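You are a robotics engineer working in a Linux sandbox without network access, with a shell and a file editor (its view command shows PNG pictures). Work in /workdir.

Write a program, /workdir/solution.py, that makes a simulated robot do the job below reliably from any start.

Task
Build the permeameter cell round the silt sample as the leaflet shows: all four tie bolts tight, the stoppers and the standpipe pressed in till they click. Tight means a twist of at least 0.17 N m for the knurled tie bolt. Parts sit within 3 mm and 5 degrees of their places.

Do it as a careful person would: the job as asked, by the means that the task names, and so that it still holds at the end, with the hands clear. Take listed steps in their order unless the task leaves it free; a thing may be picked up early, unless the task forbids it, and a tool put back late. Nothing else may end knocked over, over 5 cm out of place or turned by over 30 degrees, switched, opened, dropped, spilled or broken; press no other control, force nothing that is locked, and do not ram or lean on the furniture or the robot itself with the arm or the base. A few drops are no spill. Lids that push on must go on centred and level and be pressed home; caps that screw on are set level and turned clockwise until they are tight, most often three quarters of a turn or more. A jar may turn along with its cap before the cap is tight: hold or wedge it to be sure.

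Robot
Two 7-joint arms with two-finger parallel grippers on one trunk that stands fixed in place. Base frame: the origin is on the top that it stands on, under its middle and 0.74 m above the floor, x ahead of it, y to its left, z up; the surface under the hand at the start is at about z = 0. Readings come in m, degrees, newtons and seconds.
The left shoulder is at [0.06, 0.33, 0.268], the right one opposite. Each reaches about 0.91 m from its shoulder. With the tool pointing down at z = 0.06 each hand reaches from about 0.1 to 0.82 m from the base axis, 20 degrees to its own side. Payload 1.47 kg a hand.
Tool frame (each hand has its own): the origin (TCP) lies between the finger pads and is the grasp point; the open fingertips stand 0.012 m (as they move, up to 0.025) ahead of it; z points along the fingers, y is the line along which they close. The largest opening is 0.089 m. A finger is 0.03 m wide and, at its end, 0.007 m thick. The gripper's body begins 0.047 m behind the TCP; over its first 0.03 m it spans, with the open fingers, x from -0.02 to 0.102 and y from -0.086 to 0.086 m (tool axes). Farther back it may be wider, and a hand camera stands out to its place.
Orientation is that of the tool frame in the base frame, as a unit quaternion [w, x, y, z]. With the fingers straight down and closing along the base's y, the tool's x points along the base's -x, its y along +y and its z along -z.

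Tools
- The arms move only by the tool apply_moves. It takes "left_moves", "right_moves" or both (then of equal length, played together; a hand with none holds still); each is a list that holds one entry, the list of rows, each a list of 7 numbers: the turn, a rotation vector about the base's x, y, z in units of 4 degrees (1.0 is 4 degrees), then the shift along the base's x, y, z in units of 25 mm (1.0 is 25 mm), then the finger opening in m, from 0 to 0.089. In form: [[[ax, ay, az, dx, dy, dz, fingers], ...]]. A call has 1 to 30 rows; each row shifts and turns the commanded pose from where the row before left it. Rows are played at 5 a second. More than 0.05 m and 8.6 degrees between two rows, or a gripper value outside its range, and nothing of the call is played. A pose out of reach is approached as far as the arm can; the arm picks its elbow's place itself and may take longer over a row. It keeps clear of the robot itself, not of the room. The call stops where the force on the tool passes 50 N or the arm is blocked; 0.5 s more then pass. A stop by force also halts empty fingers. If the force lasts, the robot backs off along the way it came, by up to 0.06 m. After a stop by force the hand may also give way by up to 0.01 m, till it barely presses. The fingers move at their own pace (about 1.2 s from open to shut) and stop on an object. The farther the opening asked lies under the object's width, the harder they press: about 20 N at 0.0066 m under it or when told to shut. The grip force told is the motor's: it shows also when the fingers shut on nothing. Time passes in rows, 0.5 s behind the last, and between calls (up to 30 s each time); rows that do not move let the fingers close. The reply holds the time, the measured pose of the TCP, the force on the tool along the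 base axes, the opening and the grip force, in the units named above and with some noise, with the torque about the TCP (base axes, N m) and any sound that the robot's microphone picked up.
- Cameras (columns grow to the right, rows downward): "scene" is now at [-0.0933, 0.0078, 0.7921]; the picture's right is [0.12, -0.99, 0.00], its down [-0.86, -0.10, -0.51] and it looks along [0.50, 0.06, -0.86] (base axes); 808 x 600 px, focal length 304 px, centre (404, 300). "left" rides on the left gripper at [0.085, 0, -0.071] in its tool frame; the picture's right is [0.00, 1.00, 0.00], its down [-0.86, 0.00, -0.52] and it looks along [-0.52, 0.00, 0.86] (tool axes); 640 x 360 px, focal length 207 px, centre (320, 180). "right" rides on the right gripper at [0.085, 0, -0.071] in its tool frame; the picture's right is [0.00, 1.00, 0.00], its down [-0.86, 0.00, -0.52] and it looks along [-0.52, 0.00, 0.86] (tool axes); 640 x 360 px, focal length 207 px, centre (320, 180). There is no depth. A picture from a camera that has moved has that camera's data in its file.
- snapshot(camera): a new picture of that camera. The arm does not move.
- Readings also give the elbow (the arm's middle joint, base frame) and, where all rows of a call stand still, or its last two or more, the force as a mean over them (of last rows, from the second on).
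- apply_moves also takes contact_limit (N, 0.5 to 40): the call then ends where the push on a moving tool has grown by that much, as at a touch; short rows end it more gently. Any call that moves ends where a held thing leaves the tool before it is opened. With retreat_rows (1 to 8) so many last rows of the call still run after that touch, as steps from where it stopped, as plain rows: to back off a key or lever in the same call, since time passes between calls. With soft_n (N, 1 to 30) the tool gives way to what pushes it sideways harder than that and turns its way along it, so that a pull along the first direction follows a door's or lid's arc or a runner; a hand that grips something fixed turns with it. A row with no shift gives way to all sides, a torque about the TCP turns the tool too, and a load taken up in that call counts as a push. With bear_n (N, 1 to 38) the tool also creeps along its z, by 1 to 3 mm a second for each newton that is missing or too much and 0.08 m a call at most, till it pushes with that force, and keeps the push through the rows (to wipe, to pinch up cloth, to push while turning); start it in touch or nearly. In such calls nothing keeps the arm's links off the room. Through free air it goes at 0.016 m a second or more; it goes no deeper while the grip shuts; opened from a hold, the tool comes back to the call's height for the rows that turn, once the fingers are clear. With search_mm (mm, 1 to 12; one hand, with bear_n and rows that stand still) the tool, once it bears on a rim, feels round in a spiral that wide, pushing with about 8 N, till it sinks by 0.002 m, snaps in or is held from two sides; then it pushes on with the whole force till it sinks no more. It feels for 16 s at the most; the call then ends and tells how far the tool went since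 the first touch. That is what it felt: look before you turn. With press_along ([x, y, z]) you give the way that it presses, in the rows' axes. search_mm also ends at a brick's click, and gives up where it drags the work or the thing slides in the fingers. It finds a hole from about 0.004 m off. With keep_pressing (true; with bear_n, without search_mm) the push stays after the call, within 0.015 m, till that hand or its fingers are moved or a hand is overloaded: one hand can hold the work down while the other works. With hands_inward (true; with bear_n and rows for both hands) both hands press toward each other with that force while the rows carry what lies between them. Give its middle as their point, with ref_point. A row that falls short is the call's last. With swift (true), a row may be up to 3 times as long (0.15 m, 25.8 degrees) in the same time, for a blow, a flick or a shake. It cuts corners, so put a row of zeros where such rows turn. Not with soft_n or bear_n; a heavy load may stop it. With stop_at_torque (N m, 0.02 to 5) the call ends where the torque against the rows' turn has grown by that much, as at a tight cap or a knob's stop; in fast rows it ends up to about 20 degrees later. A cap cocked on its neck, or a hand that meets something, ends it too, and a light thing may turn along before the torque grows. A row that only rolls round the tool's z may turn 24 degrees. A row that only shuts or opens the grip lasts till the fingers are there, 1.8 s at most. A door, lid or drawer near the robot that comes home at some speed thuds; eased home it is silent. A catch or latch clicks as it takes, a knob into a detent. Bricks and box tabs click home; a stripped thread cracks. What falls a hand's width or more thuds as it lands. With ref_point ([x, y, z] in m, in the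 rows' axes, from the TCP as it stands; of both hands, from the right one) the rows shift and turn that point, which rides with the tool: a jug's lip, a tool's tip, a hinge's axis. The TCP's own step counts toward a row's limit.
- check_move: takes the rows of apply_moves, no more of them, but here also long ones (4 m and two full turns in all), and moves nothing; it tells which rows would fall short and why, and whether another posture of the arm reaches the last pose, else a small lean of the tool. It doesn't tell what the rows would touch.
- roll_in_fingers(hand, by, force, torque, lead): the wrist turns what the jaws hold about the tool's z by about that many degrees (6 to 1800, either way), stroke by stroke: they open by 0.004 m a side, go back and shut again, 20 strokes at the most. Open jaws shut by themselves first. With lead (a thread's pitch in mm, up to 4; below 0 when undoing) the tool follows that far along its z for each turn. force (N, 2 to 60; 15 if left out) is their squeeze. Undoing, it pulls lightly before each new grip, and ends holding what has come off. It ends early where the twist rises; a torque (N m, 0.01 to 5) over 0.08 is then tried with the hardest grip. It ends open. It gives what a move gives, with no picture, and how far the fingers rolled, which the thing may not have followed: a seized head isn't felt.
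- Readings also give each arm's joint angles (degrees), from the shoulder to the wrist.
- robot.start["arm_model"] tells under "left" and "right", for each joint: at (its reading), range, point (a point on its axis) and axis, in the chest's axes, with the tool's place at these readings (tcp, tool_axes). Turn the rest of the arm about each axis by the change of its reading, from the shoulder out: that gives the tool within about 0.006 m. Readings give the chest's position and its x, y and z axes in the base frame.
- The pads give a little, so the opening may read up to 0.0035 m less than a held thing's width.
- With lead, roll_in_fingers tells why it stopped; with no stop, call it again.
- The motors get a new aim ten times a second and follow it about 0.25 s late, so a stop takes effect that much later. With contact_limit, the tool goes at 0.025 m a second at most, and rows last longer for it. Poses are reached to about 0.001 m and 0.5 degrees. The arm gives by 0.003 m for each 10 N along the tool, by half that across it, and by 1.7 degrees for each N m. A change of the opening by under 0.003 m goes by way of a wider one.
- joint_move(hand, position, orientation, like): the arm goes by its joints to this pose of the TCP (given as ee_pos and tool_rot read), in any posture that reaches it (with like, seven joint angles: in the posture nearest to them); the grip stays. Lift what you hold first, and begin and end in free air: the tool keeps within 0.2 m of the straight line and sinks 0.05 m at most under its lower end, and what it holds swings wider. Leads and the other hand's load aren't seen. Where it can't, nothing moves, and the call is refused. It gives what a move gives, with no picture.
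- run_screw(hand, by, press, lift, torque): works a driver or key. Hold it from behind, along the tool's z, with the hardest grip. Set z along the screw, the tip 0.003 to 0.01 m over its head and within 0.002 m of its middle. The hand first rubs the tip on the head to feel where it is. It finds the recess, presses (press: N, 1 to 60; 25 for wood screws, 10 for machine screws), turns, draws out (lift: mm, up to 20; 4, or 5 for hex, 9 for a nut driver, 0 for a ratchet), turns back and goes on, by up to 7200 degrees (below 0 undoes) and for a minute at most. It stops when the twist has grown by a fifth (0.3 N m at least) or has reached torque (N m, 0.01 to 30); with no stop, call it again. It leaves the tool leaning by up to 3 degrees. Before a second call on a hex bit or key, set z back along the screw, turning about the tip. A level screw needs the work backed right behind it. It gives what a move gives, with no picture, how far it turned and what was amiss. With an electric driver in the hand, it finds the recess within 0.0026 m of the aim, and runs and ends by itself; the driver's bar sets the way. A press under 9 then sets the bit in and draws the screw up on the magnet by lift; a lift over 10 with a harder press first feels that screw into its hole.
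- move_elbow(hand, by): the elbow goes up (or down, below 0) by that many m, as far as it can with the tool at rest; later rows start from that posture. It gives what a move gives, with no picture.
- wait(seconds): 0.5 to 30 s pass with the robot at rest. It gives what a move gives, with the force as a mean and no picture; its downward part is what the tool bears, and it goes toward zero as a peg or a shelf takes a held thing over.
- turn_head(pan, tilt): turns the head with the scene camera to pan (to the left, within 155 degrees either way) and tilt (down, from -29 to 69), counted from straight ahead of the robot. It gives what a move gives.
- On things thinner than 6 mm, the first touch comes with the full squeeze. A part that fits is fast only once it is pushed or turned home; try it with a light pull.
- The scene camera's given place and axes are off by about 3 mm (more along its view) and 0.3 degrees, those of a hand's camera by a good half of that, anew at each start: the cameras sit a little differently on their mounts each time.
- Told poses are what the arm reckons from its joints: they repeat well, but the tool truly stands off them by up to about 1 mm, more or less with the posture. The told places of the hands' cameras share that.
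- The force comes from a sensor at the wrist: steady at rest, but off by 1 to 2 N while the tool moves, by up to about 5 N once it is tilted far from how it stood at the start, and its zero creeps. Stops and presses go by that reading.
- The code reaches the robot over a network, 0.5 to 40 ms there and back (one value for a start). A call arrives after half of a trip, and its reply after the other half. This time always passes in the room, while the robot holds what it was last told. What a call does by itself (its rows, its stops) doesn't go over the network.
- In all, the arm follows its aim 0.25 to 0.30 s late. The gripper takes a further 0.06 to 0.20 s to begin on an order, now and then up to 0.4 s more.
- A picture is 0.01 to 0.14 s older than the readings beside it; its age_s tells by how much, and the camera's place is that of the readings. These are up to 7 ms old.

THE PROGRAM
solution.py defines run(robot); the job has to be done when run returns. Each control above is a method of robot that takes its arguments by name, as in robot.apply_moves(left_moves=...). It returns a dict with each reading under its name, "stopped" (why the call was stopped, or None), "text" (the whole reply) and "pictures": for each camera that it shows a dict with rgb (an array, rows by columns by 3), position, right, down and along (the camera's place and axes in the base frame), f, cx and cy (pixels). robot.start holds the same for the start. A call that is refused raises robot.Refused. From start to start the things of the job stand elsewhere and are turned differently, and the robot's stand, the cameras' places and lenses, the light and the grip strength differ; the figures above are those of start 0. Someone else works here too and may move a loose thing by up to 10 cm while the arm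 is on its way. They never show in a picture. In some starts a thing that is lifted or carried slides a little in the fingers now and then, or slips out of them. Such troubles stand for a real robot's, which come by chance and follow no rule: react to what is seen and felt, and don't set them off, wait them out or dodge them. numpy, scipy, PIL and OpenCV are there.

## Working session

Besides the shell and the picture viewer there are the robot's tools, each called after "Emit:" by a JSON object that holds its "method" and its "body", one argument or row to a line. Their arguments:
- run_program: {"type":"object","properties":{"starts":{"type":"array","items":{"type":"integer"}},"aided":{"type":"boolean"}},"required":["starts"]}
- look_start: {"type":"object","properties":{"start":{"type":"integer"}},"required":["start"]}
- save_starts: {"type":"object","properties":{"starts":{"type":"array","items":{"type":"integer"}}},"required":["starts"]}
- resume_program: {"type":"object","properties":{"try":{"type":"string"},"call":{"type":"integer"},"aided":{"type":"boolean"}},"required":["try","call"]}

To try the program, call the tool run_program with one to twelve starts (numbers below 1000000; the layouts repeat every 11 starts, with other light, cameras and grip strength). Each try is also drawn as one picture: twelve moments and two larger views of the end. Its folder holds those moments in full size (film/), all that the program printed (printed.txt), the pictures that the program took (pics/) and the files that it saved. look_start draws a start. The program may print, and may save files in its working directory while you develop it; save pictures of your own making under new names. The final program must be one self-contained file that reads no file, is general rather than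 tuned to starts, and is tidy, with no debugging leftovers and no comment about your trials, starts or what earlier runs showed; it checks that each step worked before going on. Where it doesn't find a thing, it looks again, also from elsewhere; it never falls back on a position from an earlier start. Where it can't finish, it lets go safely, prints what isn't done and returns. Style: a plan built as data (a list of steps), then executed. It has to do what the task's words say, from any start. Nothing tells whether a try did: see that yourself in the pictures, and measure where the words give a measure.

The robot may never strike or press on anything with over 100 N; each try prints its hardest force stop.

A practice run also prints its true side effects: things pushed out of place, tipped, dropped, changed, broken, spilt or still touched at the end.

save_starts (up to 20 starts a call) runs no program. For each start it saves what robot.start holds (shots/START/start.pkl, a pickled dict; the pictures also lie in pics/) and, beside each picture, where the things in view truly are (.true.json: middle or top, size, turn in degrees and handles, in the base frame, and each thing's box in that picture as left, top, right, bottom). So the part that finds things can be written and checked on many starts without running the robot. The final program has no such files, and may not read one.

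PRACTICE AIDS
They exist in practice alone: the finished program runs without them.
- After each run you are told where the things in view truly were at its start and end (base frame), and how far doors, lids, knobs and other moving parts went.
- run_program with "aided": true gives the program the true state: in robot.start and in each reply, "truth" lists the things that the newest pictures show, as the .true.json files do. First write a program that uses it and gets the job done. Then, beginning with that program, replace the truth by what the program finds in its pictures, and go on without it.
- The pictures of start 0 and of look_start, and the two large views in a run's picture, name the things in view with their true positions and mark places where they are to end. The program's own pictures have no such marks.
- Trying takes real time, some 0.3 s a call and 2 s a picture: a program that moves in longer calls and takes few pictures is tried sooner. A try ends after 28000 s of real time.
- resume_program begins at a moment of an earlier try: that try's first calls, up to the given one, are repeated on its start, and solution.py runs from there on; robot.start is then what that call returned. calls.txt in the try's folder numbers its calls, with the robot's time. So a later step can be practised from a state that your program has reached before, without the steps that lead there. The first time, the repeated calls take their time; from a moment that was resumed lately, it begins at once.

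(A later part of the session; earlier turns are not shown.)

```bash
cd /workdir/dev; ls -la; cat build.sh; cat ed.py; wc -l p1_vision.py p2_arm.py p3_job.py devtail* xrun*; cat p2_arm.py
```

```text
total 175624
drwxr-xr-x 2 agent agent      4096 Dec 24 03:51 .
drwxr-xr-x 7 agent agent      4096 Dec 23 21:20 ..
-rw-r--r-- 1 agent agent       152 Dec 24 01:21 build.sh
-rw-r--r-- 1 agent agent      1838 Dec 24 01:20 devtail.py
-rw-r--r-- 1 agent agent 179481464 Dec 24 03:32 drops.pkl
-rw-r--r-- 1 agent agent       342 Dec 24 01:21 ed.py
-rw-r--r-- 1 agent agent      2200 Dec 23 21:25 geo.py
-rw-r--r-- 1 agent agent      1818 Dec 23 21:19 lib0.py
-rw-r--r-- 1 agent agent      2217 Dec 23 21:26 lib1.py
-rw-r--r-- 1 agent agent      1698 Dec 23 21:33 m2.py
-rw-r--r-- 1 agent agent       564 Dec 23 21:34 m3.py
-rw-r--r-- 1 agent agent      2328 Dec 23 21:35 m4.py
-rw-r--r-- 1 agent agent      6006 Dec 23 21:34 meas.py
-rw-r--r-- 1 agent agent     25915 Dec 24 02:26 p1_old.py
-rw-r--r-- 1 agent agent     27060 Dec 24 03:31 p1_v19.py
-rw-r--r-- 1 agent agent     33813 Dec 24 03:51 p1_vision.py
-rw-r--r-- 1 agent agent      6270 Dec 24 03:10 p2_arm.py
-rw-r--r-- 1 agent agent     36437 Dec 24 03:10 p3_job.py
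-rw-r--r-- 1 agent agent     25152 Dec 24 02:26 p3_old.py
-rw-r--r-- 1 agent agent     36437 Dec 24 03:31 p3_v19.py
-rw-r--r-- 1 agent agent      2366 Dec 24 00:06 t_bundle.py
-rw-r--r-- 1 agent agent       315 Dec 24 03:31 t_cache.py
-rw-r--r-- 1 agent agent      1035 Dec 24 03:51 t_d.py
-rw-r--r-- 1 agent agent      1687 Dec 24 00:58 t_dims.py
-rw-r--r-- 1 agent agent      1743 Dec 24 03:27 t_drops.py
-rw-r--r-- 1 agent agent      1510 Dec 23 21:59 t_find.py
-rw-r--r-- 1 agent agent      1613 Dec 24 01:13 t_inv.py
-rw-r--r-- 1 agent agent       826 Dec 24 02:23 t_load.py
-rw-r--r-- 1 agent agent       707 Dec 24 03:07 t_post.py
-rw-r--r-- 1 agent agent      1371 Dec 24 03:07 t_slip.py
-rw-r--r-- 1 agent agent       544 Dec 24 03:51 t_tmp.py
-rw-r--r-- 1 agent agent       750 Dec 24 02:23 t_tmp2.py
-rw-r--r-- 1 agent agent       851 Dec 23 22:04 t_tray.py
-rw-r--r-- 1 agent agent      1330 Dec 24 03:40 t_tum.py
-rw-r--r-- 1 agent agent      3203 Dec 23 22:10 x1.py
-rw-r--r-- 1 agent agent      1496 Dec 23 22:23 x2.py
-rw-r--r-- 1 agent agent      4212 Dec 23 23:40 x3.py
-rw-r--r-- 1 agent agent      3738 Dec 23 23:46 x4.py
-rw-r--r-- 1 agent agent       747 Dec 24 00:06 x5.py
-rw-r--r-- 1 agent agent      3832 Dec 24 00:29 x6.py
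-rw-r--r-- 1 agent agent      1026 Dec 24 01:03 x7.py
-rw-r--r-- 1 agent agent      2977 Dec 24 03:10 x8.py
-rw-r--r-- 1 agent agent       112 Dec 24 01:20 xrun.py
cd /workdir/dev; cat p1_vision.py p2_arm.py p3_job.py devtail.py ${1:-xrun.py} > ../solution.py; python3 -c "exec(open('../solution.py').read())"; date
def edit(path, *pairs):
    s=open(path).read()
    for a,b in zip(pairs[::2],pairs[1::2]):
        if isinstance(a,tuple):
            assert s.count(a[0])==1,(s.count(a[0]),a[0]); i=s.index(a[0]); j=s.index(a[1],i); s=s[:i]+b+s[j:]
        else:
            assert s.count(a)==1,(s.count(a),a); s=s.replace(a,b)
    open(path,'w').write(s)
  691 p1_vision.py
  134 p2_arm.py
  742 p3_job.py
   31 devtail.py
    7 xrun.py
 1605 total


# ---------------------------------------------------------------- the arms

WIDE_OPEN = 89.0
CAMERA_AT, CAMERA_ALONG = np.array([-85.0, 0, 71]), np.array([0.518, 0, -0.855])     # in the hand's frame


def tips_ahead(opening):
    """How far the fingertips stand ahead of the TCP."""
    return np.sqrt(55 ** 2 - (opening / 2 - 9) ** 2) - 30


def hand_shell(opening):
    """Points on the undersides and flanks of the fingers, the gripper and its camera."""
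    tip, pad = -tips_ahead(opening), opening / 2
    knuckle = 52 + 0.39 * opening
    levels = [(tip, 15, pad, pad + 7), (tip + 10, 15, pad, pad + 13), (tip + 38, 15, pad, pad + 20),
              (tip + 54, 18, pad, pad + 35), (55, 20, 0, knuckle), (47, 24, 0, 52), (100, 32, 0, 52)]
    points = [(x, sign * y, z) for z, half, inner, outer in levels for sign in (1, -1)
              for x in np.linspace(-half, half, 7) for y in np.linspace(inner, outer, 2 + int((outer - inner) / 8))]
    return np.array(points + [(x, y, 60) for x in range(-110, -20, 10) for y in (-18, -6, 6, 18)])


def fingers(opening):
    """The fingers as solids that hide things from the hand's camera."""
    tip = -tips_ahead(opening)
    return [solid(tip + low, 60, 16, thick / 2 + 0.6, y=sign * (opening + thick) / 2)
            for sign in (1, -1) for low, thick in ((-1, 7), (9, 14), (40, 36))] + [solid(45, 80, 26, 55)]


def shifted(numbers, x=0.0, y=0.0, z=0.0):
    return numbers + [x, y, z, 0, 0, 0]


class Arm:
    """One arm: its commanded pose as six numbers, its latest readings and its camera."""

    def __init__(self, robot, side):
        self.robot, self.side, self.reply = robot, side, robot.start
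        self.mount, self.opening, self.clicked = np.zeros(6), WIDE_OPEN, False
        yaw = yaw_of(self.pose)
        self.mid_wrist = yaw - self.wrist_angle
        self.home_yaw = self.mid_wrist + wrap(180 - self.mid_wrist)     # camera on the far side
        self.aim = numbers_of(self.pose, yaw)

    def reading(self, name):
        return np.array(self.reply[f"{self.side}_{name}"], float)

    @property
    def pose(self):
        pose = pose_at(*1000 * self.reading("ee_pos"))
        pose[:3, :3] = Rotation.from_quat(np.roll(self.reading("tool_rot"), -1)).as_matrix() * [-1, 1, -1]
        return pose

    @property
    def width(self):
        return 1000 * float(self.reading("gripper_width"))

    @property
    def wrist_angle(self):
        """The last joint's angle, counted like the hand's yaw."""
        return self.reading("joint angles")[-1] * self.robot.start["arm_model"][self.side]["axis"][-1][2]

    def rows_to(self, goal, pace=40.0):
        change = goal - self.aim
        lean = np.hypot(*change[4:])
        only_rolls = np.hypot(*change[:2]) + lean < 1e-6 and abs(change[2]) < 2
        turns = abs(change[3]) / 23.5 if only_rolls else (abs(change[3]) + lean) / 8
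        count = int(np.ceil(max(1, np.linalg.norm(change[:3]) / pace, turns)))
        way = [pose_at(*(self.aim + change * k / count)) for k in range(count + 1)]
        self.aim = np.array(goal, float)
        return [[*Rotation.from_matrix(b[:3, :3] @ a[:3, :3].T).as_rotvec(degrees=True) / 4,
                 *(b[:3, 3] - a[:3, 3]) / 25, self.opening / 1000] for a, b in zip(way, way[1:])]

    def rows_at_rest(self, count=1, opening=None):
        self.opening = self.opening if opening is None else float(np.clip(opening, 0, WIDE_OPEN))
        return count * [[0, 0, 0, 0, 0, 0, self.opening / 1000]]

    def play(self, rows, **options):
        """Plays rows; returns why they were stopped, if they were."""
        rows = np.array(rows, float).tolist()
        for first in range(0, len(rows), 30):
            self.reply = self.robot.apply_moves(**{f"{self.side}_moves": [rows[first:first + 30]]}, **options)
            self.clicked |= any(sound in str(self.reply.get("heard")) for sound in ("snap", "click"))
            if self.reply["stopped"]:
                break
        return self.reply["stopped"]

    def take_stock(self, trust=1.0):
        """Brings the commanded pose up to date with the measured one; returns how far they differed."""
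        off = numbers_of(self.pose, self.mid_wrist + self.wrist_angle) - self.aim
        self.aim += off * np.where(abs(off) > 1.2, 1.0, np.array([1, 1, 1, 1, 0.3, 0.3]) * trust)
        self.mid_wrist = self.aim[3] - self.wrist_angle
        return np.linalg.norm(off[:3])

    def move(self, *goals, pace=40.0, still=0, opening=None):
        """Goes through free air by way of the goals; a new opening is taken on after the first."""
        rows = self.rows_to(goals[0], pace) + self.rows_at_rest(len(goals) > 1, opening)
        for goal in goals[1:-1]:
            rows += self.rows_to(goal, pace)
        if len(goals) > 1:
            rows += self.rows_at_rest(len(goals) > 2) + self.rows_to(goals[-1], pace)
        stopped = self.play(rows + self.rows_at_rest(still))
        if self.take_stock(1.0 if stopped else 0.4) > 12 or stopped:
            raise Trouble(f"the {self.side} hand did not arrive ({stopped or 'out of reach'})")

    def align(self, goal, point):
        """Goes to the goal, and corrects till a point of the hand's frame stands where the goal puts it."""
        wanted = apply(pose_at(*goal), point)
        self.move(goal)
        for _ in range(2):
            miss = (wanted - apply(self.pose, point))[:2]
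            if np.linalg.norm(miss) > 0.55:
                self.move(shifted(self.aim, *0.65 * miss))      # short moves overshoot

    def feel(self, down, limit):
        """Goes down so far, or till something pushes back; returns whether something did."""
        stopped = self.play(self.rows_to(shifted(self.aim, z=-down), 5.0), contact_limit=limit)
        if stopped:
            self.take_stock()
        return bool(stopped)

    def bear(self, force, **options):
        """Pushes along the fingers with a force."""
        self.play(self.rows_at_rest(4), bear_n=force, **options)
        self.take_stock()

    def set_opening(self, opening):
        self.play(self.rows_at_rest(1, opening))

    def view(self):
        picture = self.robot.snapshot(camera=self.side)["pictures"][self.side]
        return View(picture, self.mount, [f.moved(self.pose) for f in fingers(self.width)])
```

```bash
cd /workdir/dev; sed -n 1,330p p3_job.py
```

```text
# ---------------------------------------------------------------- the bench

CLEARANCE = 15
TRAY_RIM, LOW_PARTS, TALL_PARTS = 18, 62, 160       # the heights of what may stand anywhere
EASIEST_FIRST = [HEAD, RING, STONE, STOPPER, BUSH, BOLT, PIPE, GASKET, SPRING, COLLAR]


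@dataclass(eq=False)
class Thing:
    part: Part
    pose: np.ndarray
    sure: bool = True           # whether its height and lean are known
    failed: tuple = ()          # the yaws at which a hand did not get it
    step: "Step" = None         # the step that built it in

    @property
    def body(self):
        return self.part.body(self.pose)

    @property
    def is_stored(self):
        return abs(self.pose[2, 3] - self.part.stored_at) < 2.5 and tilt_of(self.pose) < 5


def bodies(things):
    return [s for thing in things for s in thing.body]


def nearest(values, value):
    return min(values, key=lambda v: abs(v - value))


def row_yaw(things):
    """The direction of the line that some things stand on."""
    places = np.array([thing.pose[:2, 3] for thing in things])
    return bearing(np.linalg.svd(places - places.mean(0))[2][0])


class Bench:
    """What is known to stand on the bench."""

    def __init__(self, base):
        self.cell, self.loose, self.rack = [Thing(BASE, base)], [], []
        self.tray_yaw = None

    @property
    def base(self):
        return self.cell[0].pose

    def built(self, part):
        return next((thing for thing in self.cell if thing.part is part), None)

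    def lying(self, part):
        return [thing for thing in self.loose if thing.part is part]

    def solids(self, without=None):
        """The bodies of all things but one; a bolt is left out with its rack."""
        things = [thing for thing in self.cell + self.loose if thing is not without]
        return bodies(things) + ([] if without and without.part is BOLT else self.rack)

    def shift_cell(self, thing, pose):
        """Takes a new pose of a thing of the cell, and of all that was built on it."""
        shift = pose @ inverse(thing.pose)
        for other in self.cell[self.cell.index(thing):]:
            other.pose = shift @ other.pose

    def take_inventory(self, looks, wanted):
        """Finds the wanted parts in the trays, from groups of views, each with its middle."""
        self.loose = []
        for part in sorted(wanted, key=EASIEST_FIRST.index):
            known = self.solids(Thing(part, None))
            hits = [(*hit, views) for views, middle in looks
                    for hit in search(views, part, [part.stored_at], middle, 240, known, in_tray=True)]
            found = []
            for score, pose, views in sorted(hits, key=lambda hit: -hit[0]):
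                if score > 0.68 and len(found) < wanted[part] and all(apart(pose, t.pose) > 1.5 * part.radius for t in found):
                    height = fit(views, part, pose, (5, 5, 5, 0, 0, 0), known).pose[2, 3]
                    found.append(Thing(part, pose, sure=abs(height - part.stored_at) < 4.5))
                    note("   found", part.name, round(score, 2), pose[:2, 3], round(height - part.stored_at, 1))
            self.loose += found
            self.infer_holders()

    def infer_holders(self):
        """Takes the bolts' rack and the direction of the gaskets' rest from the parts that they hold."""
        bolts, gaskets = ([thing for thing in self.lying(part) if thing.is_stored] for part in (BOLT, GASKET))
        if len(bolts) >= max(2, len(self.rack)):
            self.rack = [Solid(pose_at(*bolt.pose[:2, 3], 0, row_yaw(bolts)), 0, 131, 27, 12) for bolt in bolts]
        if len(gaskets) == 2 and self.tray_yaw is None:
            self.tray_yaw = row_yaw(gaskets)

    def crowding(self, hand, opening, without=None):
        """A measure of how near a hand comes to things; zero where it is well clear."""
        shell = apply(pose_at(*hand), hand_shell(opening))
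        return sum(max(0.0, 10 - s.gap(shell).min()) ** 2 for s in self.solids(without))

    def clear_heights(self, hands, points, floor):
        """For some places of a hand: how high it must be for points that ride with it to pass over all things."""
        riding = np.array([apply(pose_at(*hand[:2], 0, *hand[3:]), points) for hand in hands])
        under = np.full(riding.shape[:2], float(floor))
        for s in self.solids():
            near = s.gap(riding * [1, 1, 0] + [0, 0, s.top]) < CLEARANCE
            under[near] = np.maximum(under[near], s.top)
        return (under - riding[..., 2]).max(1) + CLEARANCE

    def way(self, start, goal, points, floor):
        """Places on a way that rises straight up, keeps just clear of all things, and comes straight down."""
        count = int(np.ceil(max(np.hypot(*(goal - start)[:2]) / 30, (abs(goal - start)[3:]).sum() / 7.9, 1)))
        places = np.linspace(start, goal, 3 * count + 1)
        heights = maximum_filter1d(self.clear_heights(places, points, floor), 9, mode="nearest")
        heights[[0, -1]] = np.maximum(heights[[0, -1]], (start[2], goal[2]))
        places[:, 2] = np.minimum(np.maximum.accumulate(heights), np.maximum.accumulate(heights[::-1])[::-1])
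        places[:, 2] = maximum_filter1d(places[:, 2], 3, mode="nearest")
        return [*places[::3], *[goal] * int(places[-1, 2] > goal[2])]


# ---------------------------------------------------------------- the job

SIDES = {"right": -1, "left": 1}
TRAY_MIDDLES = [(470, -280), (470, 280)]                # ahead of the robot, and to the left of the base
OTHER_MIDDLES = [(470, -110), (470, 110), (600, -280), (600, 280), (470, -430), (470, 430)]
ROUND_LOOKS = [(90, -40), (30, 65), (-85, 5)]           # places of the hand: ahead of a middle, and outward
PARKED = (480, 330, 330)
NUDGES = [(1.2, 0), (-1.2, 0), (0, 1.2), (0, -1.2), (2.4, 0), (-2.4, 0), (0, 2.4), (0, -2.4)]
THREAD_PITCH, STROKE, TORQUE = 1.0, 300, 0.24
TRIES = 5


@dataclass
class Load:
    """A part in a hand."""
    arm: Arm
    thing: Thing
    taken: np.ndarray           # its pose in the hand when it was taken
    shown: float = 0.0          # how far below that the camera then showed it
    slid: float = 0.0           # how far it has slid down since

    @property
    def pose(self):
        return pose_at(z=-self.slid) @ self.taken

    @property
    def origin(self):
        return (self.arm.pose @ self.pose)[:3, 3]

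    def is_held(self):
        return abs(self.arm.width - self.thing.part.width) < 2.5

    def slide_in(self, view):
        return slide_of(view, self.thing.part, self.arm.pose @ self.taken)

    def watch(self, view):
        slid = self.slide_in(view) - self.shown
        self.slid = slid if slid > 1.8 else 0.0
        note("slid", round(slid, 1))


class Job:
    def __init__(self, robot):
        self.robot, self.todo = robot, list(PLAN)
        self.arms = {side: Arm(robot, side) for side in SIDES}
        self.bench = self.active = self.load = self.lost_at = None

    # ---- getting about

    def use(self, side):
        """The arm of that side, with the other out of its way."""
        if self.active and self.active.side != side:
            self.park(self.active)
        self.active = self.arms[side]
        return self.active

    def side_of(self, place):
        return "left" if place[1] > self.bench.base[1, 3] else "right"

    def park(self, arm):
        x, out, z = PARKED
        self.travel(arm, np.array([x, SIDES[arm.side] * out + self.bench.base[1, 3], z, arm.home_yaw, 0, 0]), floor=TALL_PARTS)

    def travel(self, arm, goal, opening=None, floor=LOW_PARTS):
        """Goes to the goal over all that is in the way; a load is carried low, so that it can't fall far."""
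        points = np.vstack([hand_shell(arm.opening), hand_shell(opening or arm.opening)])
        if self.load:
            points, floor = np.vstack([points, *[s.underside() for s in self.load.thing.part.body(self.load.pose)]]), TRAY_RIM
        arm.move(*self.bench.way(arm.aim, goal, points, floor), opening=opening, still=2)

    def look_from(self, arm, hand, floor=LOW_PARTS):
        """A view from a place, or from as far over it as leaves the hand room."""
        while self.bench.crowding(hand, arm.opening):
            hand = shifted(hand, z=20)
        self.travel(arm, hand, floor=floor)
        return arm.view()

    def look_at(self, arm, point, distance, yaw):
        place = point - apply(pose_at(yaw=yaw), CAMERA_AT + distance * CAMERA_ALONG)
        return self.look_from(arm, np.array([*place, yaw, 0, 0]))

    def look_round(self, middle):
        """Views of the bench round a place, from three sides."""
        arm = self.use(self.side_of(middle))
        places = [(np.clip(middle[0] + x, 370, 640), middle[1] + SIDES[arm.side] * out) for x, out in ROUND_LOOKS]
        return [self.look_from(arm, np.array([*place, 220, arm.home_yaw, 0, 0]), TALL_PARTS) for place in places]

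    def best_yaw(self, arm, hand_at, opening, yaws, without=None):
        """Of some yaws of the hand, the one that leaves it most room and turns it least."""
        return min(yaws, key=lambda yaw: self.bench.crowding(hand_at(yaw), opening, without) + abs(yaw - arm.home_yaw - 5) / 100)

    @staticmethod
    def yaws(arm, along=None):
        """The yaws that a hand may work at; with along, only those that lay its x along that direction."""
        if along is None:
            return list(arm.home_yaw + np.arange(-90, 91, 7.5))
        turn = wrap(along - arm.home_yaw, 180)
        return [arm.home_yaw + t for t in (turn - 180, turn, turn + 180) if abs(t) < 125]

    # ---- finding things

    def locate_base(self):
        """Finds the base roughly."""
        views = [View(picture) for picture in self.robot.start["pictures"].values()] if self.active is None else []
        for pan in (None, 0, 20, -20):
            if pan is not None:
                for arm in self.arms.values():
                    arm.move(np.array([*arm.aim[:2], PARKED[2], *arm.aim[3:]]),
                             np.array([*np.multiply(PARKED, (1, SIDES[arm.side], 1)), arm.home_yaw, 0, 0]))
                self.robot.turn_head(pan=pan, tilt=60)
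                views = [View(self.robot.snapshot(camera=c)["pictures"][c]) for c in ("scene", *SIDES)]
            fits = [found for found in map(find_base, views) if found]
            if fits:
                return max(fits, key=lambda f: f.match).pose
        raise Trouble("the base does not show")

    def prepare(self, step):
        """Finds the base, and with its help how each hand's camera truly sits."""
        self.bench = Bench(self.locate_base())
        for arm in self.arms.values():
            self.park(arm)
        for side in SIDES:
            arm, views = self.use(side), []
            for distance, turn in ((300, 0), (220, 90), (220, -90)):
                views.append(self.look_at(arm, apply(self.bench.base, (0, 0, 25)), distance, arm.home_yaw + turn))
                found = find_base(views[-1])
                self.bench.cell[0].pose = found.pose if found else self.bench.base
            arm.mount, self.bench.cell[0].pose = calibrate(views)
            note("calibrated", side, arm.mount, numbers_of(self.bench.base))

    def wanted(self):
        """How many parts of each kind are still to be fetched."""
        return Counter(step.part for step in self.todo if step.part and step is not self.bench.cell[-1].step)

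    def lacks(self, part):
        return len(self.bench.lying(part)) < self.wanted()[part]

    def middles(self, places):
        return [np.array([x, self.bench.base[1, 3] + y]) for x, y in places]

    def survey(self, step=None):
        """Finds the parts that are still to be built in: in the trays, else anywhere."""
        middles = sorted(self.middles(TRAY_MIDDLES), key=lambda m: self.side_of(m) != self.active.side)
        looks = [(self.look_round(middle), middle) for middle in middles]
        self.bench.take_inventory(looks, self.wanted())
        for middle in [*middles, *self.middles(OTHER_MIDDLES)]:
            missing = list(filter(self.lacks, self.wanted()))
            if missing:
                views = looks.pop(0)[0] if looks else self.look_round(middle)
                for part in missing:
                    self.look_for(part, views, middle)

    def look_for(self, part, views, middle):
        """Finds parts of a kind that lie out of their places, and makes sure of them from nearer by."""
        known = self.bench.solids(Thing(part, None))
        heights = {TRAY_FLOOR, part.stored_at} | {s.top for s in bodies(self.bench.cell) if s.half_y and s.half_y > 40}
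        hits = search(views, part, heights, middle, 200, known)
        note("look for", part.name, middle, [(round(s, 2), p[:3, 3]) for s, p in hits[:3]])
        for score, pose in hits[:3]:
            thing = Thing(part, pose)
            if score > 0.35 and self.lacks(part) and self.pin_down(thing):
                self.bench.loose.append(thing)
                self.bench.infer_holders()

    def pin_down(self, thing):
        """Takes a thing's height and lean too, from three sides; returns whether it is there."""
        part, place, known = thing.part, thing.pose[:3, 3], self.bench.solids(thing)
        arm = self.use(self.side_of(place))
        views = [self.look_at(arm, place + [0, 0, part.height], 175, arm.home_yaw + turn) for turn in (-75, 0, 75)]
        heights = np.arange(max(0.0, place[2] - 12), place[2] + 13, 4)
        hits = [hit for z in heights for hit in search(views, part, [z], place[:2], 18, known)[:1]]
        fits = [fit(views, part, pose, (3, 3, 3, 3 * (part is HEAD), *[6 * (part is GASKET)] * 2), known) for _, pose in hits]
        best = max(fits, key=lambda f: f.match, default=Fit(thing.pose, 0.0, 0.0))
        score = best.match * np.mean([view.shows_colour(part, best.pose, known) for view in views])
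        note("pinned", part.name, numbers_of(best.pose), round(best.match, 2), round(score, 2), round(best.seen, 2))
        level = min((0, TRAY_FLOOR, part.stored_at), key=lambda z: abs(z - best.pose[2, 3]) - 1.5 * (z == part.stored_at))
        if abs(level - best.pose[2, 3]) < 3 and tilt_of(best.pose) < 3:
            best.pose = pose_at(*best.pose[:2, 3], level, yaw_of(best.pose))
        thing.pose, thing.sure = best.pose, True
        return score > 0.45 and best.seen > 0.4

    def find(self, part):
        """Looks for a part that was lost: near where it last was, then everywhere."""
        if self.lost_at is not None and self.lacks(part):
            middle, self.lost_at = self.lost_at, None
            self.look_for(part, self.look_round(middle), middle)
            if self.lacks(part):
                self.survey()
        elif not self.bench.lying(part):
            self.survey()
        if not self.bench.lying(part):
            raise Trouble(f"no {part.name} is to be seen")

    def watch_cell(self, arm, view):
        """Takes the pose of the top plate of the cell from a view; where it is gone, looks for it."""
        plate = self.bench.built(HEAD) or self.bench.cell[0]
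        held = self.load.thing.part.body(arm.pose @ self.load.pose)
        blocks = held + bodies(self.bench.cell[self.bench.cell.index(plate) + 1:])
        found = fit([view], plate.part, plate.pose, (2, 2, 0.05, 1 if plate.part is HEAD else 0.4, 0, 0), blocks, (4.0, 3.0, 2.0, 1.5))
        note("cell", plate.part.name, numbers_of(found.pose)[:4], numbers_of(inverse(plate.pose) @ found.pose)[:4], round(found.match, 2), round(found.seen, 2))
        if found.match > 0.55:
            return self.bench.shift_cell(plate, pose_at(*found.pose[:2, 3], plate.pose[2, 3], yaw_of(found.pose)))
        for turn in (0, 70, -70):
            view = self.look_at(arm, apply(plate.pose, (0, 0, 25)), 260 - self.load.pose[2, 3], arm.home_yaw + turn)
            fits = find_head(view, plate.pose[2, 3]) if plate.part is HEAD else [find_base(view)]
            if fits and fits[0] and fits[0].match > 0.5:
                self.bench.shift_cell(plate, facing(fits[0].pose, plate.pose))
                break
        raise Trouble(f"the {plate.part.name} is not where it was")

    # ---- taking things

    def grasp_for(self, thing, near=None):
```

```bash
cd /workdir/dev; sed -n 330,742p p3_job.py; cat devtail.py xrun.py
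```

```text
    def grasp_for(self, thing, near=None):
        """Where a hand takes a thing, and how crowded it is there; with near, at about that yaw."""
        part, arm = thing.part, self.arms[self.side_of(thing.pose[:, 3])]
        opening, (*place, _, lean_x, lean_y) = part.width + part.room, numbers_of(thing.pose)
        tips = part.tips if thing.is_stored else max(part.tips, 0.6)

        def hand_at(yaw):
            x, y, z = apply(pose_at(*place, yaw, lean_x, lean_y), (0, part.aside, 0))
            return np.array([x, y, z + tips + tips_ahead(part.width), yaw, 0, 0])

        yaws = self.yaws(arm, {HEAD: yaw_of(thing.pose), GASKET: self.bench.tray_yaw if thing.is_stored else None}.get(part))
        yaws = [yaw for yaw in yaws if all(abs(yaw - failed) > 40 for failed in thing.failed)] or yaws
        hand = hand_at(self.best_yaw(arm, hand_at, opening, yaws, thing) if near is None else nearest(yaws, near))
        return hand, self.bench.crowding(hand, opening, thing)

    def approach(self, thing):
        """Brings a hand over a thing, and takes its place anew from there; returns whether it is still there."""
        part, known = thing.part, self.bench.solids(thing)
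        for _ in range(2):
            if not thing.sure and not self.pin_down(thing):
                break
            arm = self.use(self.side_of(thing.pose[:, 3]))
            self.travel(arm, shifted(self.grasp_for(thing)[0], z=55), part.width + part.room)
            if tilt_of(thing.pose) > 3:
                return True
            views = [arm.view()]
            hits = search(views, part, [thing.pose[2, 3]], thing.pose[:2, 3], 14, known) + [evidence(views, part, thing.pose, known)]
            score, pose = max(hits, key=lambda hit: hit[0])
            note("close look", part.name, round(score, 2), numbers_of(pose)[:4], round(apart(pose, thing.pose), 1), self.grasp_for(thing))
            thing.sure = score > 0.35 and apart(pose, thing.pose) < 4
            if thing.sure:
                thing.pose = pose
                return True
        return False

    def reach_round(self, arm, hand, width):
        """Feels down to the place for a grip; returns how far short of it the fingers have to shut."""
        if arm.feel(arm.aim[2] - hand[2], 4):
            arm.move(shifted(arm.aim, z=tips_ahead(width) - tips_ahead(arm.opening) + 0.5))
        return arm.aim[2] - hand[2]

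    def fetch(self, part):
        """Takes up a part of that kind."""
        self.find(part)
        thing = min(self.bench.lying(part), key=lambda t: (len(t.failed), round(self.grasp_for(t)[1] / 20), apart(t.pose, self.bench.base)))
        place = thing.pose[:2, 3]
        if not self.approach(thing):
            self.bench.loose.remove(thing)
            self.lost_at = place
            raise Trouble(f"the {part.name} is not where it was")
        arm = self.active
        grasp = self.grasp_for(thing, arm.aim[3])[0]
        free = thing.pose[2, 3] + part.height + tips_ahead(part.width) - grasp[2]       # the length in the fingers
        thing.sure, thing.failed = False, (*thing.failed, grasp[3])
        arm.align(shifted(grasp, z=min(free + 8, 55)), (0, 0, 0))
        if self.reach_round(arm, grasp, part.width) > min(6, free - 2):
            raise Trouble(f"the fingers met something on their way round the {part.name}")
        arm.set_opening(part.width - part.squeeze)
        numbers = numbers_of(thing.pose)
        numbers[3] = self.bench.tray_yaw if part is RING and self.bench.tray_yaw is not None else arm.aim[3]
        x, _, z, yaw, _, lean = numbers_of(inverse(arm.pose) @ pose_at(*numbers))
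        load = Load(arm, thing, pose_at(x, -part.aside, z, yaw, 0, lean))       # the fingers centre it and set it straight
        if not load.is_held():
            arm.set_opening(part.width + part.room)
            raise Trouble(f"the fingers did not get the {part.name}")
        self.load = load
        self.bench.loose.remove(thing)
        load.shown = load.slide_in(arm.view())
        note("taken", numbers_of(load.taken), arm.width, "shown", round(load.shown, 1))
        arm.move(shifted(arm.aim, z=25), pace=10)

    # ---- placing things

    def seat_of(self, step):
        """The pose that a step's part is to end in."""
        plate = self.bench.built(step.on).pose
        return pose_at(*apply(plate, (*step.seat[:2], 0))[:2], step.seat[2], yaw_of(plate))

    def hand_for(self, step, yaw):
        """Where the hand stands when its load is on the seat."""
        load = self.load
        seat = pose_at(*self.seat_of(step)[:3, 3], yaw + yaw_of(load.pose))
        return numbers_of(seat @ inverse(load.pose), yaw)

    def check_load(self):
        if not self.load.is_held():
            raise Trouble(f"the {self.load.thing.part.name} slipped out of the fingers")

    def bring(self, step):
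        """Fetches the step's part and lines it up over its seat."""
        if self.load is None:
            self.fetch(step.part)
        load, arm, part = self.load, self.load.arm, step.part

        def yaws():
            return self.yaws(arm, yaw_of(self.seat_of(step)) - yaw_of(load.pose) if part in (HEAD, RING) else None)

        yaw = self.best_yaw(arm, lambda y: self.hand_for(step, y), part.width + part.room, yaws())
        self.travel(arm, shifted(self.hand_for(step, yaw), z=step.entry))
        self.check_load()
        view = arm.view()
        load.watch(view)
        self.watch_cell(arm, view)
        arm.align(shifted(self.hand_for(step, nearest(yaws(), yaw)), z=step.entry - 6), load.pose[:3, 3])
        note("lined up", self.load.origin - self.seat_of(step)[:3, 3])
        return arm

    def lower(self, step, limit, proud, beyond):
        """Feels the load down to its seat, and round about where it stays more than proud over it.

        Returns whether it is surely down: one that has slid in the fingers only seems to stay up.
        """
        load, arm, stops = self.load, self.load.arm, []
        middle = pose_at(*arm.aim)

        def sink(nudge):
            if stops:
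                above = shifted(arm.aim, z=3)
                arm.move(above, np.array([*apply(middle, (*nudge, 0))[:2], *above[2:]]))
            arm.feel(load.origin[2] - step.seat[2] + beyond, limit)
            self.check_load()
            if not stops and load.origin[2] - step.seat[2] > proud:
                load.watch(arm.view())
            note("lowered", bool(arm.reply["stopped"]), round(load.origin[2] - step.seat[2], 1), arm.reading("force"))
            return load.origin[2] - step.seat[2]

        for nudge in [(0, 0), *NUDGES]:
            over = sink(nudge)
            if over < proud:
                return over + load.slid < proud
            stops.append((over + 0.8 * any(nudge), nudge))
        if sink(min(stops)[1]) > proud + 8:
            raise Trouble(f"the {step.part.name} does not go down to its seat")
        return False

    def let_go(self, step):
        """Opens the fingers, and counts the part to the cell."""
        self.load.arm.set_opening(step.part.width + step.part.room)
        self.load = None
        self.bench.cell.append(Thing(step.part, self.seat_of(step), step=step))

    def is_placed(self, step):
        return self.bench.cell[-1].step is step

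    def looks_seated(self, thing):
        """Rises from a part that was set down, and looks whether it sits right."""
        arm, part = self.active, thing.part
        clear = thing.pose[2, 3] + max(part.tips + 45, part.height + 10) + tips_ahead(part.width)
        arm.move(shifted(arm.aim, z=max(0.0, clear - arm.aim[2])), pace=15, still=2)
        found = fit([arm.view()], part, thing.pose, (3, 3, 0.05, 3 * (part is HEAD), 0, 0))
        note("placed", part.name, numbers_of(inverse(thing.pose) @ found.pose)[:4], round(found.match, 2), round(found.seen, 2))
        off, turn = apart(found.pose, thing.pose), wrap(yaw_of(found.pose) - yaw_of(thing.pose))
        if part is HEAD and found.match > 0.6:
            thing.pose = pose_at(*found.pose[:2, 3], thing.pose[2, 3], yaw_of(found.pose))
        return found.match > 0.45 and off < 2.5 and abs(turn) < 3

    def over_top(self, thing):
        """Brings the fingertips over a thing's top; returns the hand's height at which they should meet it."""
        arm, part = self.active, thing.part
        hand = np.array([*thing.pose[:2, 3], thing.pose[2, 3] + part.height + tips_ahead(part.feeler), arm.aim[3], 0, 0])
        arm.move(shifted(arm.aim, z=max(0.0, hand[2] + 14 - arm.aim[2])), shifted(hand, z=14), opening=part.feeler, still=3)
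        return hand[2]

    def probe(self, thing, beyond=2.5):
        """Feels for a thing's top; returns how far over its place that is, or None if nothing is met."""
        arm, height = self.active, self.over_top(thing)
        met = arm.feel(14 + beyond, 2.5)
        over = arm.pose[2, 3] - height
        arm.move(shifted(arm.aim, z=12))
        note("probed", thing.part.name, met, round(over, 1))
        return over if met else None

    def centre(self, step):
        """Pushes a part toward the middle of its seat, with the fingers on either side of it."""
        arm, part, seat = self.active, step.part, self.seat_of(step)
        width = part.width if part is HEAD else 2 * part.radius

        def hand_at(yaw):
            return np.array([*seat[:2, 3], seat[2, 3] + part.tips + tips_ahead(width), yaw, 0, 0])

        yaws = self.yaws(arm, yaw_of(seat)) if part is HEAD else [y for y in self.yaws(arm) if 65 < abs(y - arm.aim[3]) < 115]
        hand = hand_at(self.best_yaw(arm, hand_at, width + 12, yaws, self.bench.cell[-1]))
        self.travel(arm, shifted(hand, z=part.height - part.tips + 14), width + 12)
        if self.reach_round(arm, hand, width) < 6:
            hand, across = arm.aim, apply(pose_at(yaw=hand[3]), (0, 0.8, 0))
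            arm.set_opening(width + 0.5)
            arm.move(shifted(hand, *across), shifted(hand, *-across), hand)
            arm.set_opening(width + 12)

    def settle(self, step, felt_down):
        """Makes sure that the part last set down is on its seat, and helps it there."""
        thing = self.bench.cell[-1]
        for helped in range(5):
            looks_right = self.looks_seated(thing)
            if looks_right and felt_down:
                return
            over = self.probe(thing, 0.0 if thing.part is BUSH and looks_right else 2.5)    # spare the loose head plate
            if over is None and not looks_right:
                self.bench.cell.pop()
                self.lost_at = thing.pose[:2, 3]
                raise Trouble(f"the {thing.part.name} is not on its seat")
            if (over or 0) < 1.8 and (looks_right or helped > 1):
                return
            self.centre(step)
            felt_down = False
        raise Trouble(f"the {thing.part.name} does not settle on its seat")

    # ---- the kinds of step

    def set_down(self, step, sure=True, **feeling):
        felt_down = False
        if not self.is_placed(step):
            self.bring(step)
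            felt_down = self.lower(step, **feeling)
            self.let_go(step)
        self.settle(step, sure and felt_down)

    def stack(self, step):
        """Sets a part down on the one before."""
        self.set_down(step, limit=3, proud=2.8, beyond=3)

    def drop_round(self, step):
        """Lets a gasket down over a stone, till the inner finger rests on that, and drops it round it."""
        self.set_down(step, sure=False, limit=3, proud=17, beyond=0)

    def set_in(self, step):
        """Sets a bush in its hole, without pushing on the loose head plate."""
        self.set_down(step, limit=2, proud=2.2, beyond=-0.3)

    def insert(self, step):
        """Passes a bolt through its bush into its socket."""
        self.bring(step)
        self.lower(step, limit=2.5, proud=12, beyond=3)
        self.let_go(step)

    def plug(self, step):
        """Presses a part into its port till it clicks."""
        if not self.is_placed(step):
            arm = self.bring(step)
            arm.clicked = False
            self.lower(step, limit=3, proud=8, beyond=0)
            for force, options in ((7, {}), (11, {"search_mm": 3})):
                if not arm.clicked:
                    arm.bear(force, **options)
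                    note("pressed", force, arm.clicked, self.load.origin - self.seat_of(step)[:3, 3], arm.reading("force"))
            if not arm.clicked and self.load.origin[2] - step.seat[2] > 4:
                raise Trouble(f"the {step.part.name} does not enter its port")
            self.let_go(step)
        arm, thing = self.active, self.bench.cell[-1]
        if not arm.clicked:
            self.over_top(thing)
            arm.feel(17, 3)
            arm.bear(22)
        if not self.looks_seated(thing) or not arm.clicked:
            over = self.probe(thing)
            if over is None:
                self.bench.cell.pop()
                self.lost_at = thing.pose[:2, 3]
            if over is None or over > 1.5:
                arm.clicked = False
                raise Trouble(f"the {step.part.name} is not home")

    # ---- the bolts

    def bolt_at(self, corner):
        return next(thing for thing in self.bench.cell if thing.part is BOLT and thing.step.seat[:2] == corner)

    def grip_on(self, bolt):
        """The place of the hand that holds a bolt's knob."""
        return np.array([*bolt.pose[:2, 3], bolt.pose[2, 3] + BOLT.tips + tips_ahead(BOLT.width)])

    def reach_knob(self, bolt):
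        """Brings the open fingers round a bolt's knob."""
        arm, grip = self.active, self.grip_on(bolt)
        if np.linalg.norm(grip - arm.aim[:3]) > 5:
            hand = np.array([*grip, arm.mid_wrist + np.clip(arm.wrist_angle, -100, 100), 0, 0])
            arm.move(shifted(arm.aim, z=max(0.0, grip[2] + 28 - arm.aim[2])), shifted(hand, z=28), opening=BOLT.width + BOLT.room)
            if arm.feel(28, 5):
                raise Trouble("the fingers met something on their way round a knob")
        return arm

    def run_down(self, step):
        """Spins a bolt down to the step's height with long strokes, and feels that it has got there."""
        bolt = self.bolt_at(step.seat[:2])
        arm, way = self.reach_knob(bolt), bolt.pose[2, 3] - step.seat[2]
        strokes = int(np.ceil(way / THREAD_PITCH * 360 / STROKE - 0.1))
        for _ in range(strokes):
            turn, grip = way / THREAD_PITCH * 360 / strokes, self.grip_on(bolt)
            start = np.array([*grip, arm.mid_wrist + turn / 2, 0, 0])
            rows = arm.rows_to(np.array([*grip, arm.aim[3], 0, 0])) + arm.rows_to(start)
            rows += arm.rows_at_rest(1, BOLT.width - BOLT.squeeze) + arm.rows_to(start - [0, 0, way / strokes, turn, 0, 0])
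            stopped = arm.play(rows + arm.rows_at_rest(1, BOLT.width + 7))
            arm.take_stock(0.5)
            if stopped:
                arm.set_opening(BOLT.width + BOLT.room)
                raise Trouble(f"the stroke was stopped ({stopped})")
            bolt.pose = pose_at(z=-way / strokes) @ bolt.pose
        if way > 2:
            over = self.probe(bolt)
            if over is None:
                raise Trouble("the knob is not to be felt")
            bolt.pose = pose_at(z=over) @ bolt.pose
            if over > 1.5:
                raise Trouble("the bolt did not go down as it was turned")

    def tighten(self, step):
        """Goes round the bolts crosswise, a little at a time, till each is tight and the others stay so."""
        tight = 0
        for corner in islice(cycle(CORNERS), 24):
            bolt = self.bolt_at(corner)
            arm = self.reach_knob(bolt)
            arm.reply = self.robot.roll_in_fingers(hand=arm.side, by=240, lead=THREAD_PITCH, torque=TORQUE)
            arm.take_stock()
            arm.opening, rolled = arm.width, arm.reply["fingers rolled"]
            bolt.pose = pose_at(z=-THREAD_PITCH * rolled / 360) @ bolt.pose
            note("tightened", corner, rolled, arm.reply["stopped"], round(bolt.pose[2, 3], 1))
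            tight = 0 if "torque" not in str(arm.reply["stopped"]) else tight + 1 if rolled < 35 else 1
            if tight == len(CORNERS):
                self.bench.built(HEAD).pose[2, 3] = step.seat[2]
                return
        raise Trouble("the bolts do not come tight")

    # ---- when things go wrong

    def recover(self):
        """Takes stock of what the working hand holds, and lifts it clear."""
        arm = self.active
        if arm:
            arm.take_stock()
            if self.load and not self.load.is_held():
                arm.set_opening(self.load.thing.part.width + self.load.thing.part.room)
                self.load, self.lost_at = None, self.load.origin[:2]
            arm.play(arm.rows_to(shifted(arm.aim, z=20), 10))
            arm.take_stock()

    def put_back(self):
        """Puts what is held back where it was taken from."""
        arm, part = self.load.arm, self.load.thing.part
        yaw = self.load.thing.failed[-1]
        home = pose_at(*self.load.thing.pose[:3, 3], yaw + yaw_of(self.load.pose))
        self.travel(arm, shifted(numbers_of(home @ inverse(self.load.pose), yaw), z=part.height))
        arm.feel(part.height + 2, 3)
        arm.set_opening(part.width + part.room)
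        self.load = None

    def attempt(self, words, action, *arguments):
        """Tries an action, and again where it fails; returns whether it worked."""
        for _ in range(TRIES):
            try:
                note("STEP", words)
                action(self, *arguments)
                return True
            except (Trouble, self.robot.Refused) as trouble:
                print(f"{words}: {trouble}")
                note("TROUBLE", trouble)
                self.recover()
        return False

    def withdraw(self):
        """Puts back what is held, and gets the working hand clear."""
        if self.load:
            self.put_back()
        if self.active:
            self.park(self.active)

    def carry_out(self):
        while self.todo and self.attempt(self.todo[0].words, self.todo[0].action, self.todo[0]):
            self.todo.pop(0)
        self.attempt("withdraw", Job.withdraw)
        print("Not done: " + ", ".join(step.words for step in self.todo) if self.todo else "The cell is built.")


# ---------------------------------------------------------------- the plan

@dataclass(frozen=True, eq=False)
class Step:
    words: str
    action: Callable
    part: Part = None           # the part that the step builds in
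    on: Part = BASE             # the plate in whose axes its seat is given
    seat: tuple = (0, 0, 0)     # x and y in those axes, and the height over the bench
    entry: float = 20           # how far over the seat the part arrives


def at_corners(words, action, height, **more):
    return [Step(f"{words} {k}", action, on=HEAD, seat=(*corner, height), **more) for k, corner in enumerate(CORNERS, 1)]


PLAN = [
    Step("find the base", Job.prepare),
    Step("find the parts", Job.survey),
    Step("lay the lower stone", Job.stack, STONE, seat=(0, 0, 21)),
    Step("put on the lower gasket", Job.drop_round, GASKET, seat=(0, 0, 25), entry=25),
    Step("stand the sample ring", Job.stack, RING, seat=(0, 0, 30)),
    Step("lay the upper stone", Job.stack, STONE, seat=(0, 0, 82)),
    Step("put on the upper gasket", Job.drop_round, GASKET, seat=(0, 0, 86), entry=25),
    Step("stand the spring", Job.stack, SPRING, seat=(0, 0, 95), entry=16),
    Step("put on the collar", Job.stack, COLLAR, seat=(0, 0, 91), entry=54),
    Step("put on the head plate", Job.stack, HEAD, seat=(0, 0, 130.8)),
    *at_corners("set in bush", Job.set_in, 140.5, part=BUSH),
    *chain(*zip(at_corners("put in bolt", Job.insert, 30.8, part=BOLT, entry=139),
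                at_corners("start bolt", Job.run_down, 26.7))),
    *at_corners("snug bolt", Job.run_down, 25.9),
    *at_corners("draw down bolt", Job.run_down, 25.1),
    Step("tighten the bolts", Job.tighten, seat=(0, 0, 129.9)),
    Step("press in stopper 1", Job.plug, STOPPER, HEAD, (-PORT_PITCH, 0, 158), entry=23),
    Step("press in stopper 2", Job.plug, STOPPER, HEAD, (PORT_PITCH, 0, 158), entry=23),
    Step("press in the standpipe", Job.plug, PIPE, HEAD, (0, 0, 158), entry=38),
]


def run(robot):
    Job(robot).carry_out()


# ================= development only =================
import pickle as _pickle, time as _time, re as _re
np.set_printoptions(precision=2, suppress=True, linewidth=200)
class Spy:
    def __init__(s, robot, first=0):
        s._r = robot; s.start = robot.start; s.Refused = robot.Refused; s.log = []; s.n = first; s.f = open('trace.txt', 'w'); s.states = {}
    def note(s, *a):
        print(*a, file=s.f); s.f.flush()
    def __getattr__(s, name):
        if name.startswith('_'): raise AttributeError(name)
        fn = getattr(s._r, name)
        def call(**kw):
            r = fn(**kw); s.n += 1
            s.log.append((s.n, name, kw, r))
            h = kw.get('hand') or ('left' if 'left_moves' in kw else 'right')
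            if name == 'snapshot': s.note(s.n, 'snap', kw['camera'], 'pic', sum(1 for l in s.log if l[1] == 'snapshot'))
            else:
                q = r[h + '_tool_rot']; P = pose_at(*1000 * np.array(r[h + '_ee_pos'])); P[:3, :3] = Rotation.from_quat(np.roll(q, -1)).as_matrix() * [-1, 1, -1]
                extra = [l[:70] for l in r['text'].split('\n') if not _re.match(r'(left_|right_|time_s|chest|head pan|left joints|right joints)', l) and l.strip()]
                s.note(s.n, 't%.0f' % r['time_s'], h[0], name[:5], len(kw[h + '_moves'][0]) if h + '_moves' in kw else '', {k: v for k, v in kw.items() if not k.endswith('moves') and k != 'hand'} or '',
                       np.round(numbers_of(P, 180), 1).tolist(), 'F', r[h + '_force'], 'Tz', r[h + '_wrist_torque'][2], 'w %.1f' % (1000 * r[h + '_gripper_width']), 'g', r[h + '_gripper_force'], '| '.join(extra)[:400])
            return r
        return call
    def dump(s):
        _pickle.dump({'start': s.start, 'log': s.log, 'states': s.states}, open('log.pkl', 'wb'))

_SPY=[None]
def note(*a):
    if _SPY[0]: _SPY[0].note('   #', *a)

_run=run
def run(robot):
    import copy
    spy=_SPY[0]=Spy(robot)
    try: _run(spy)
    finally: spy.dump()
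```

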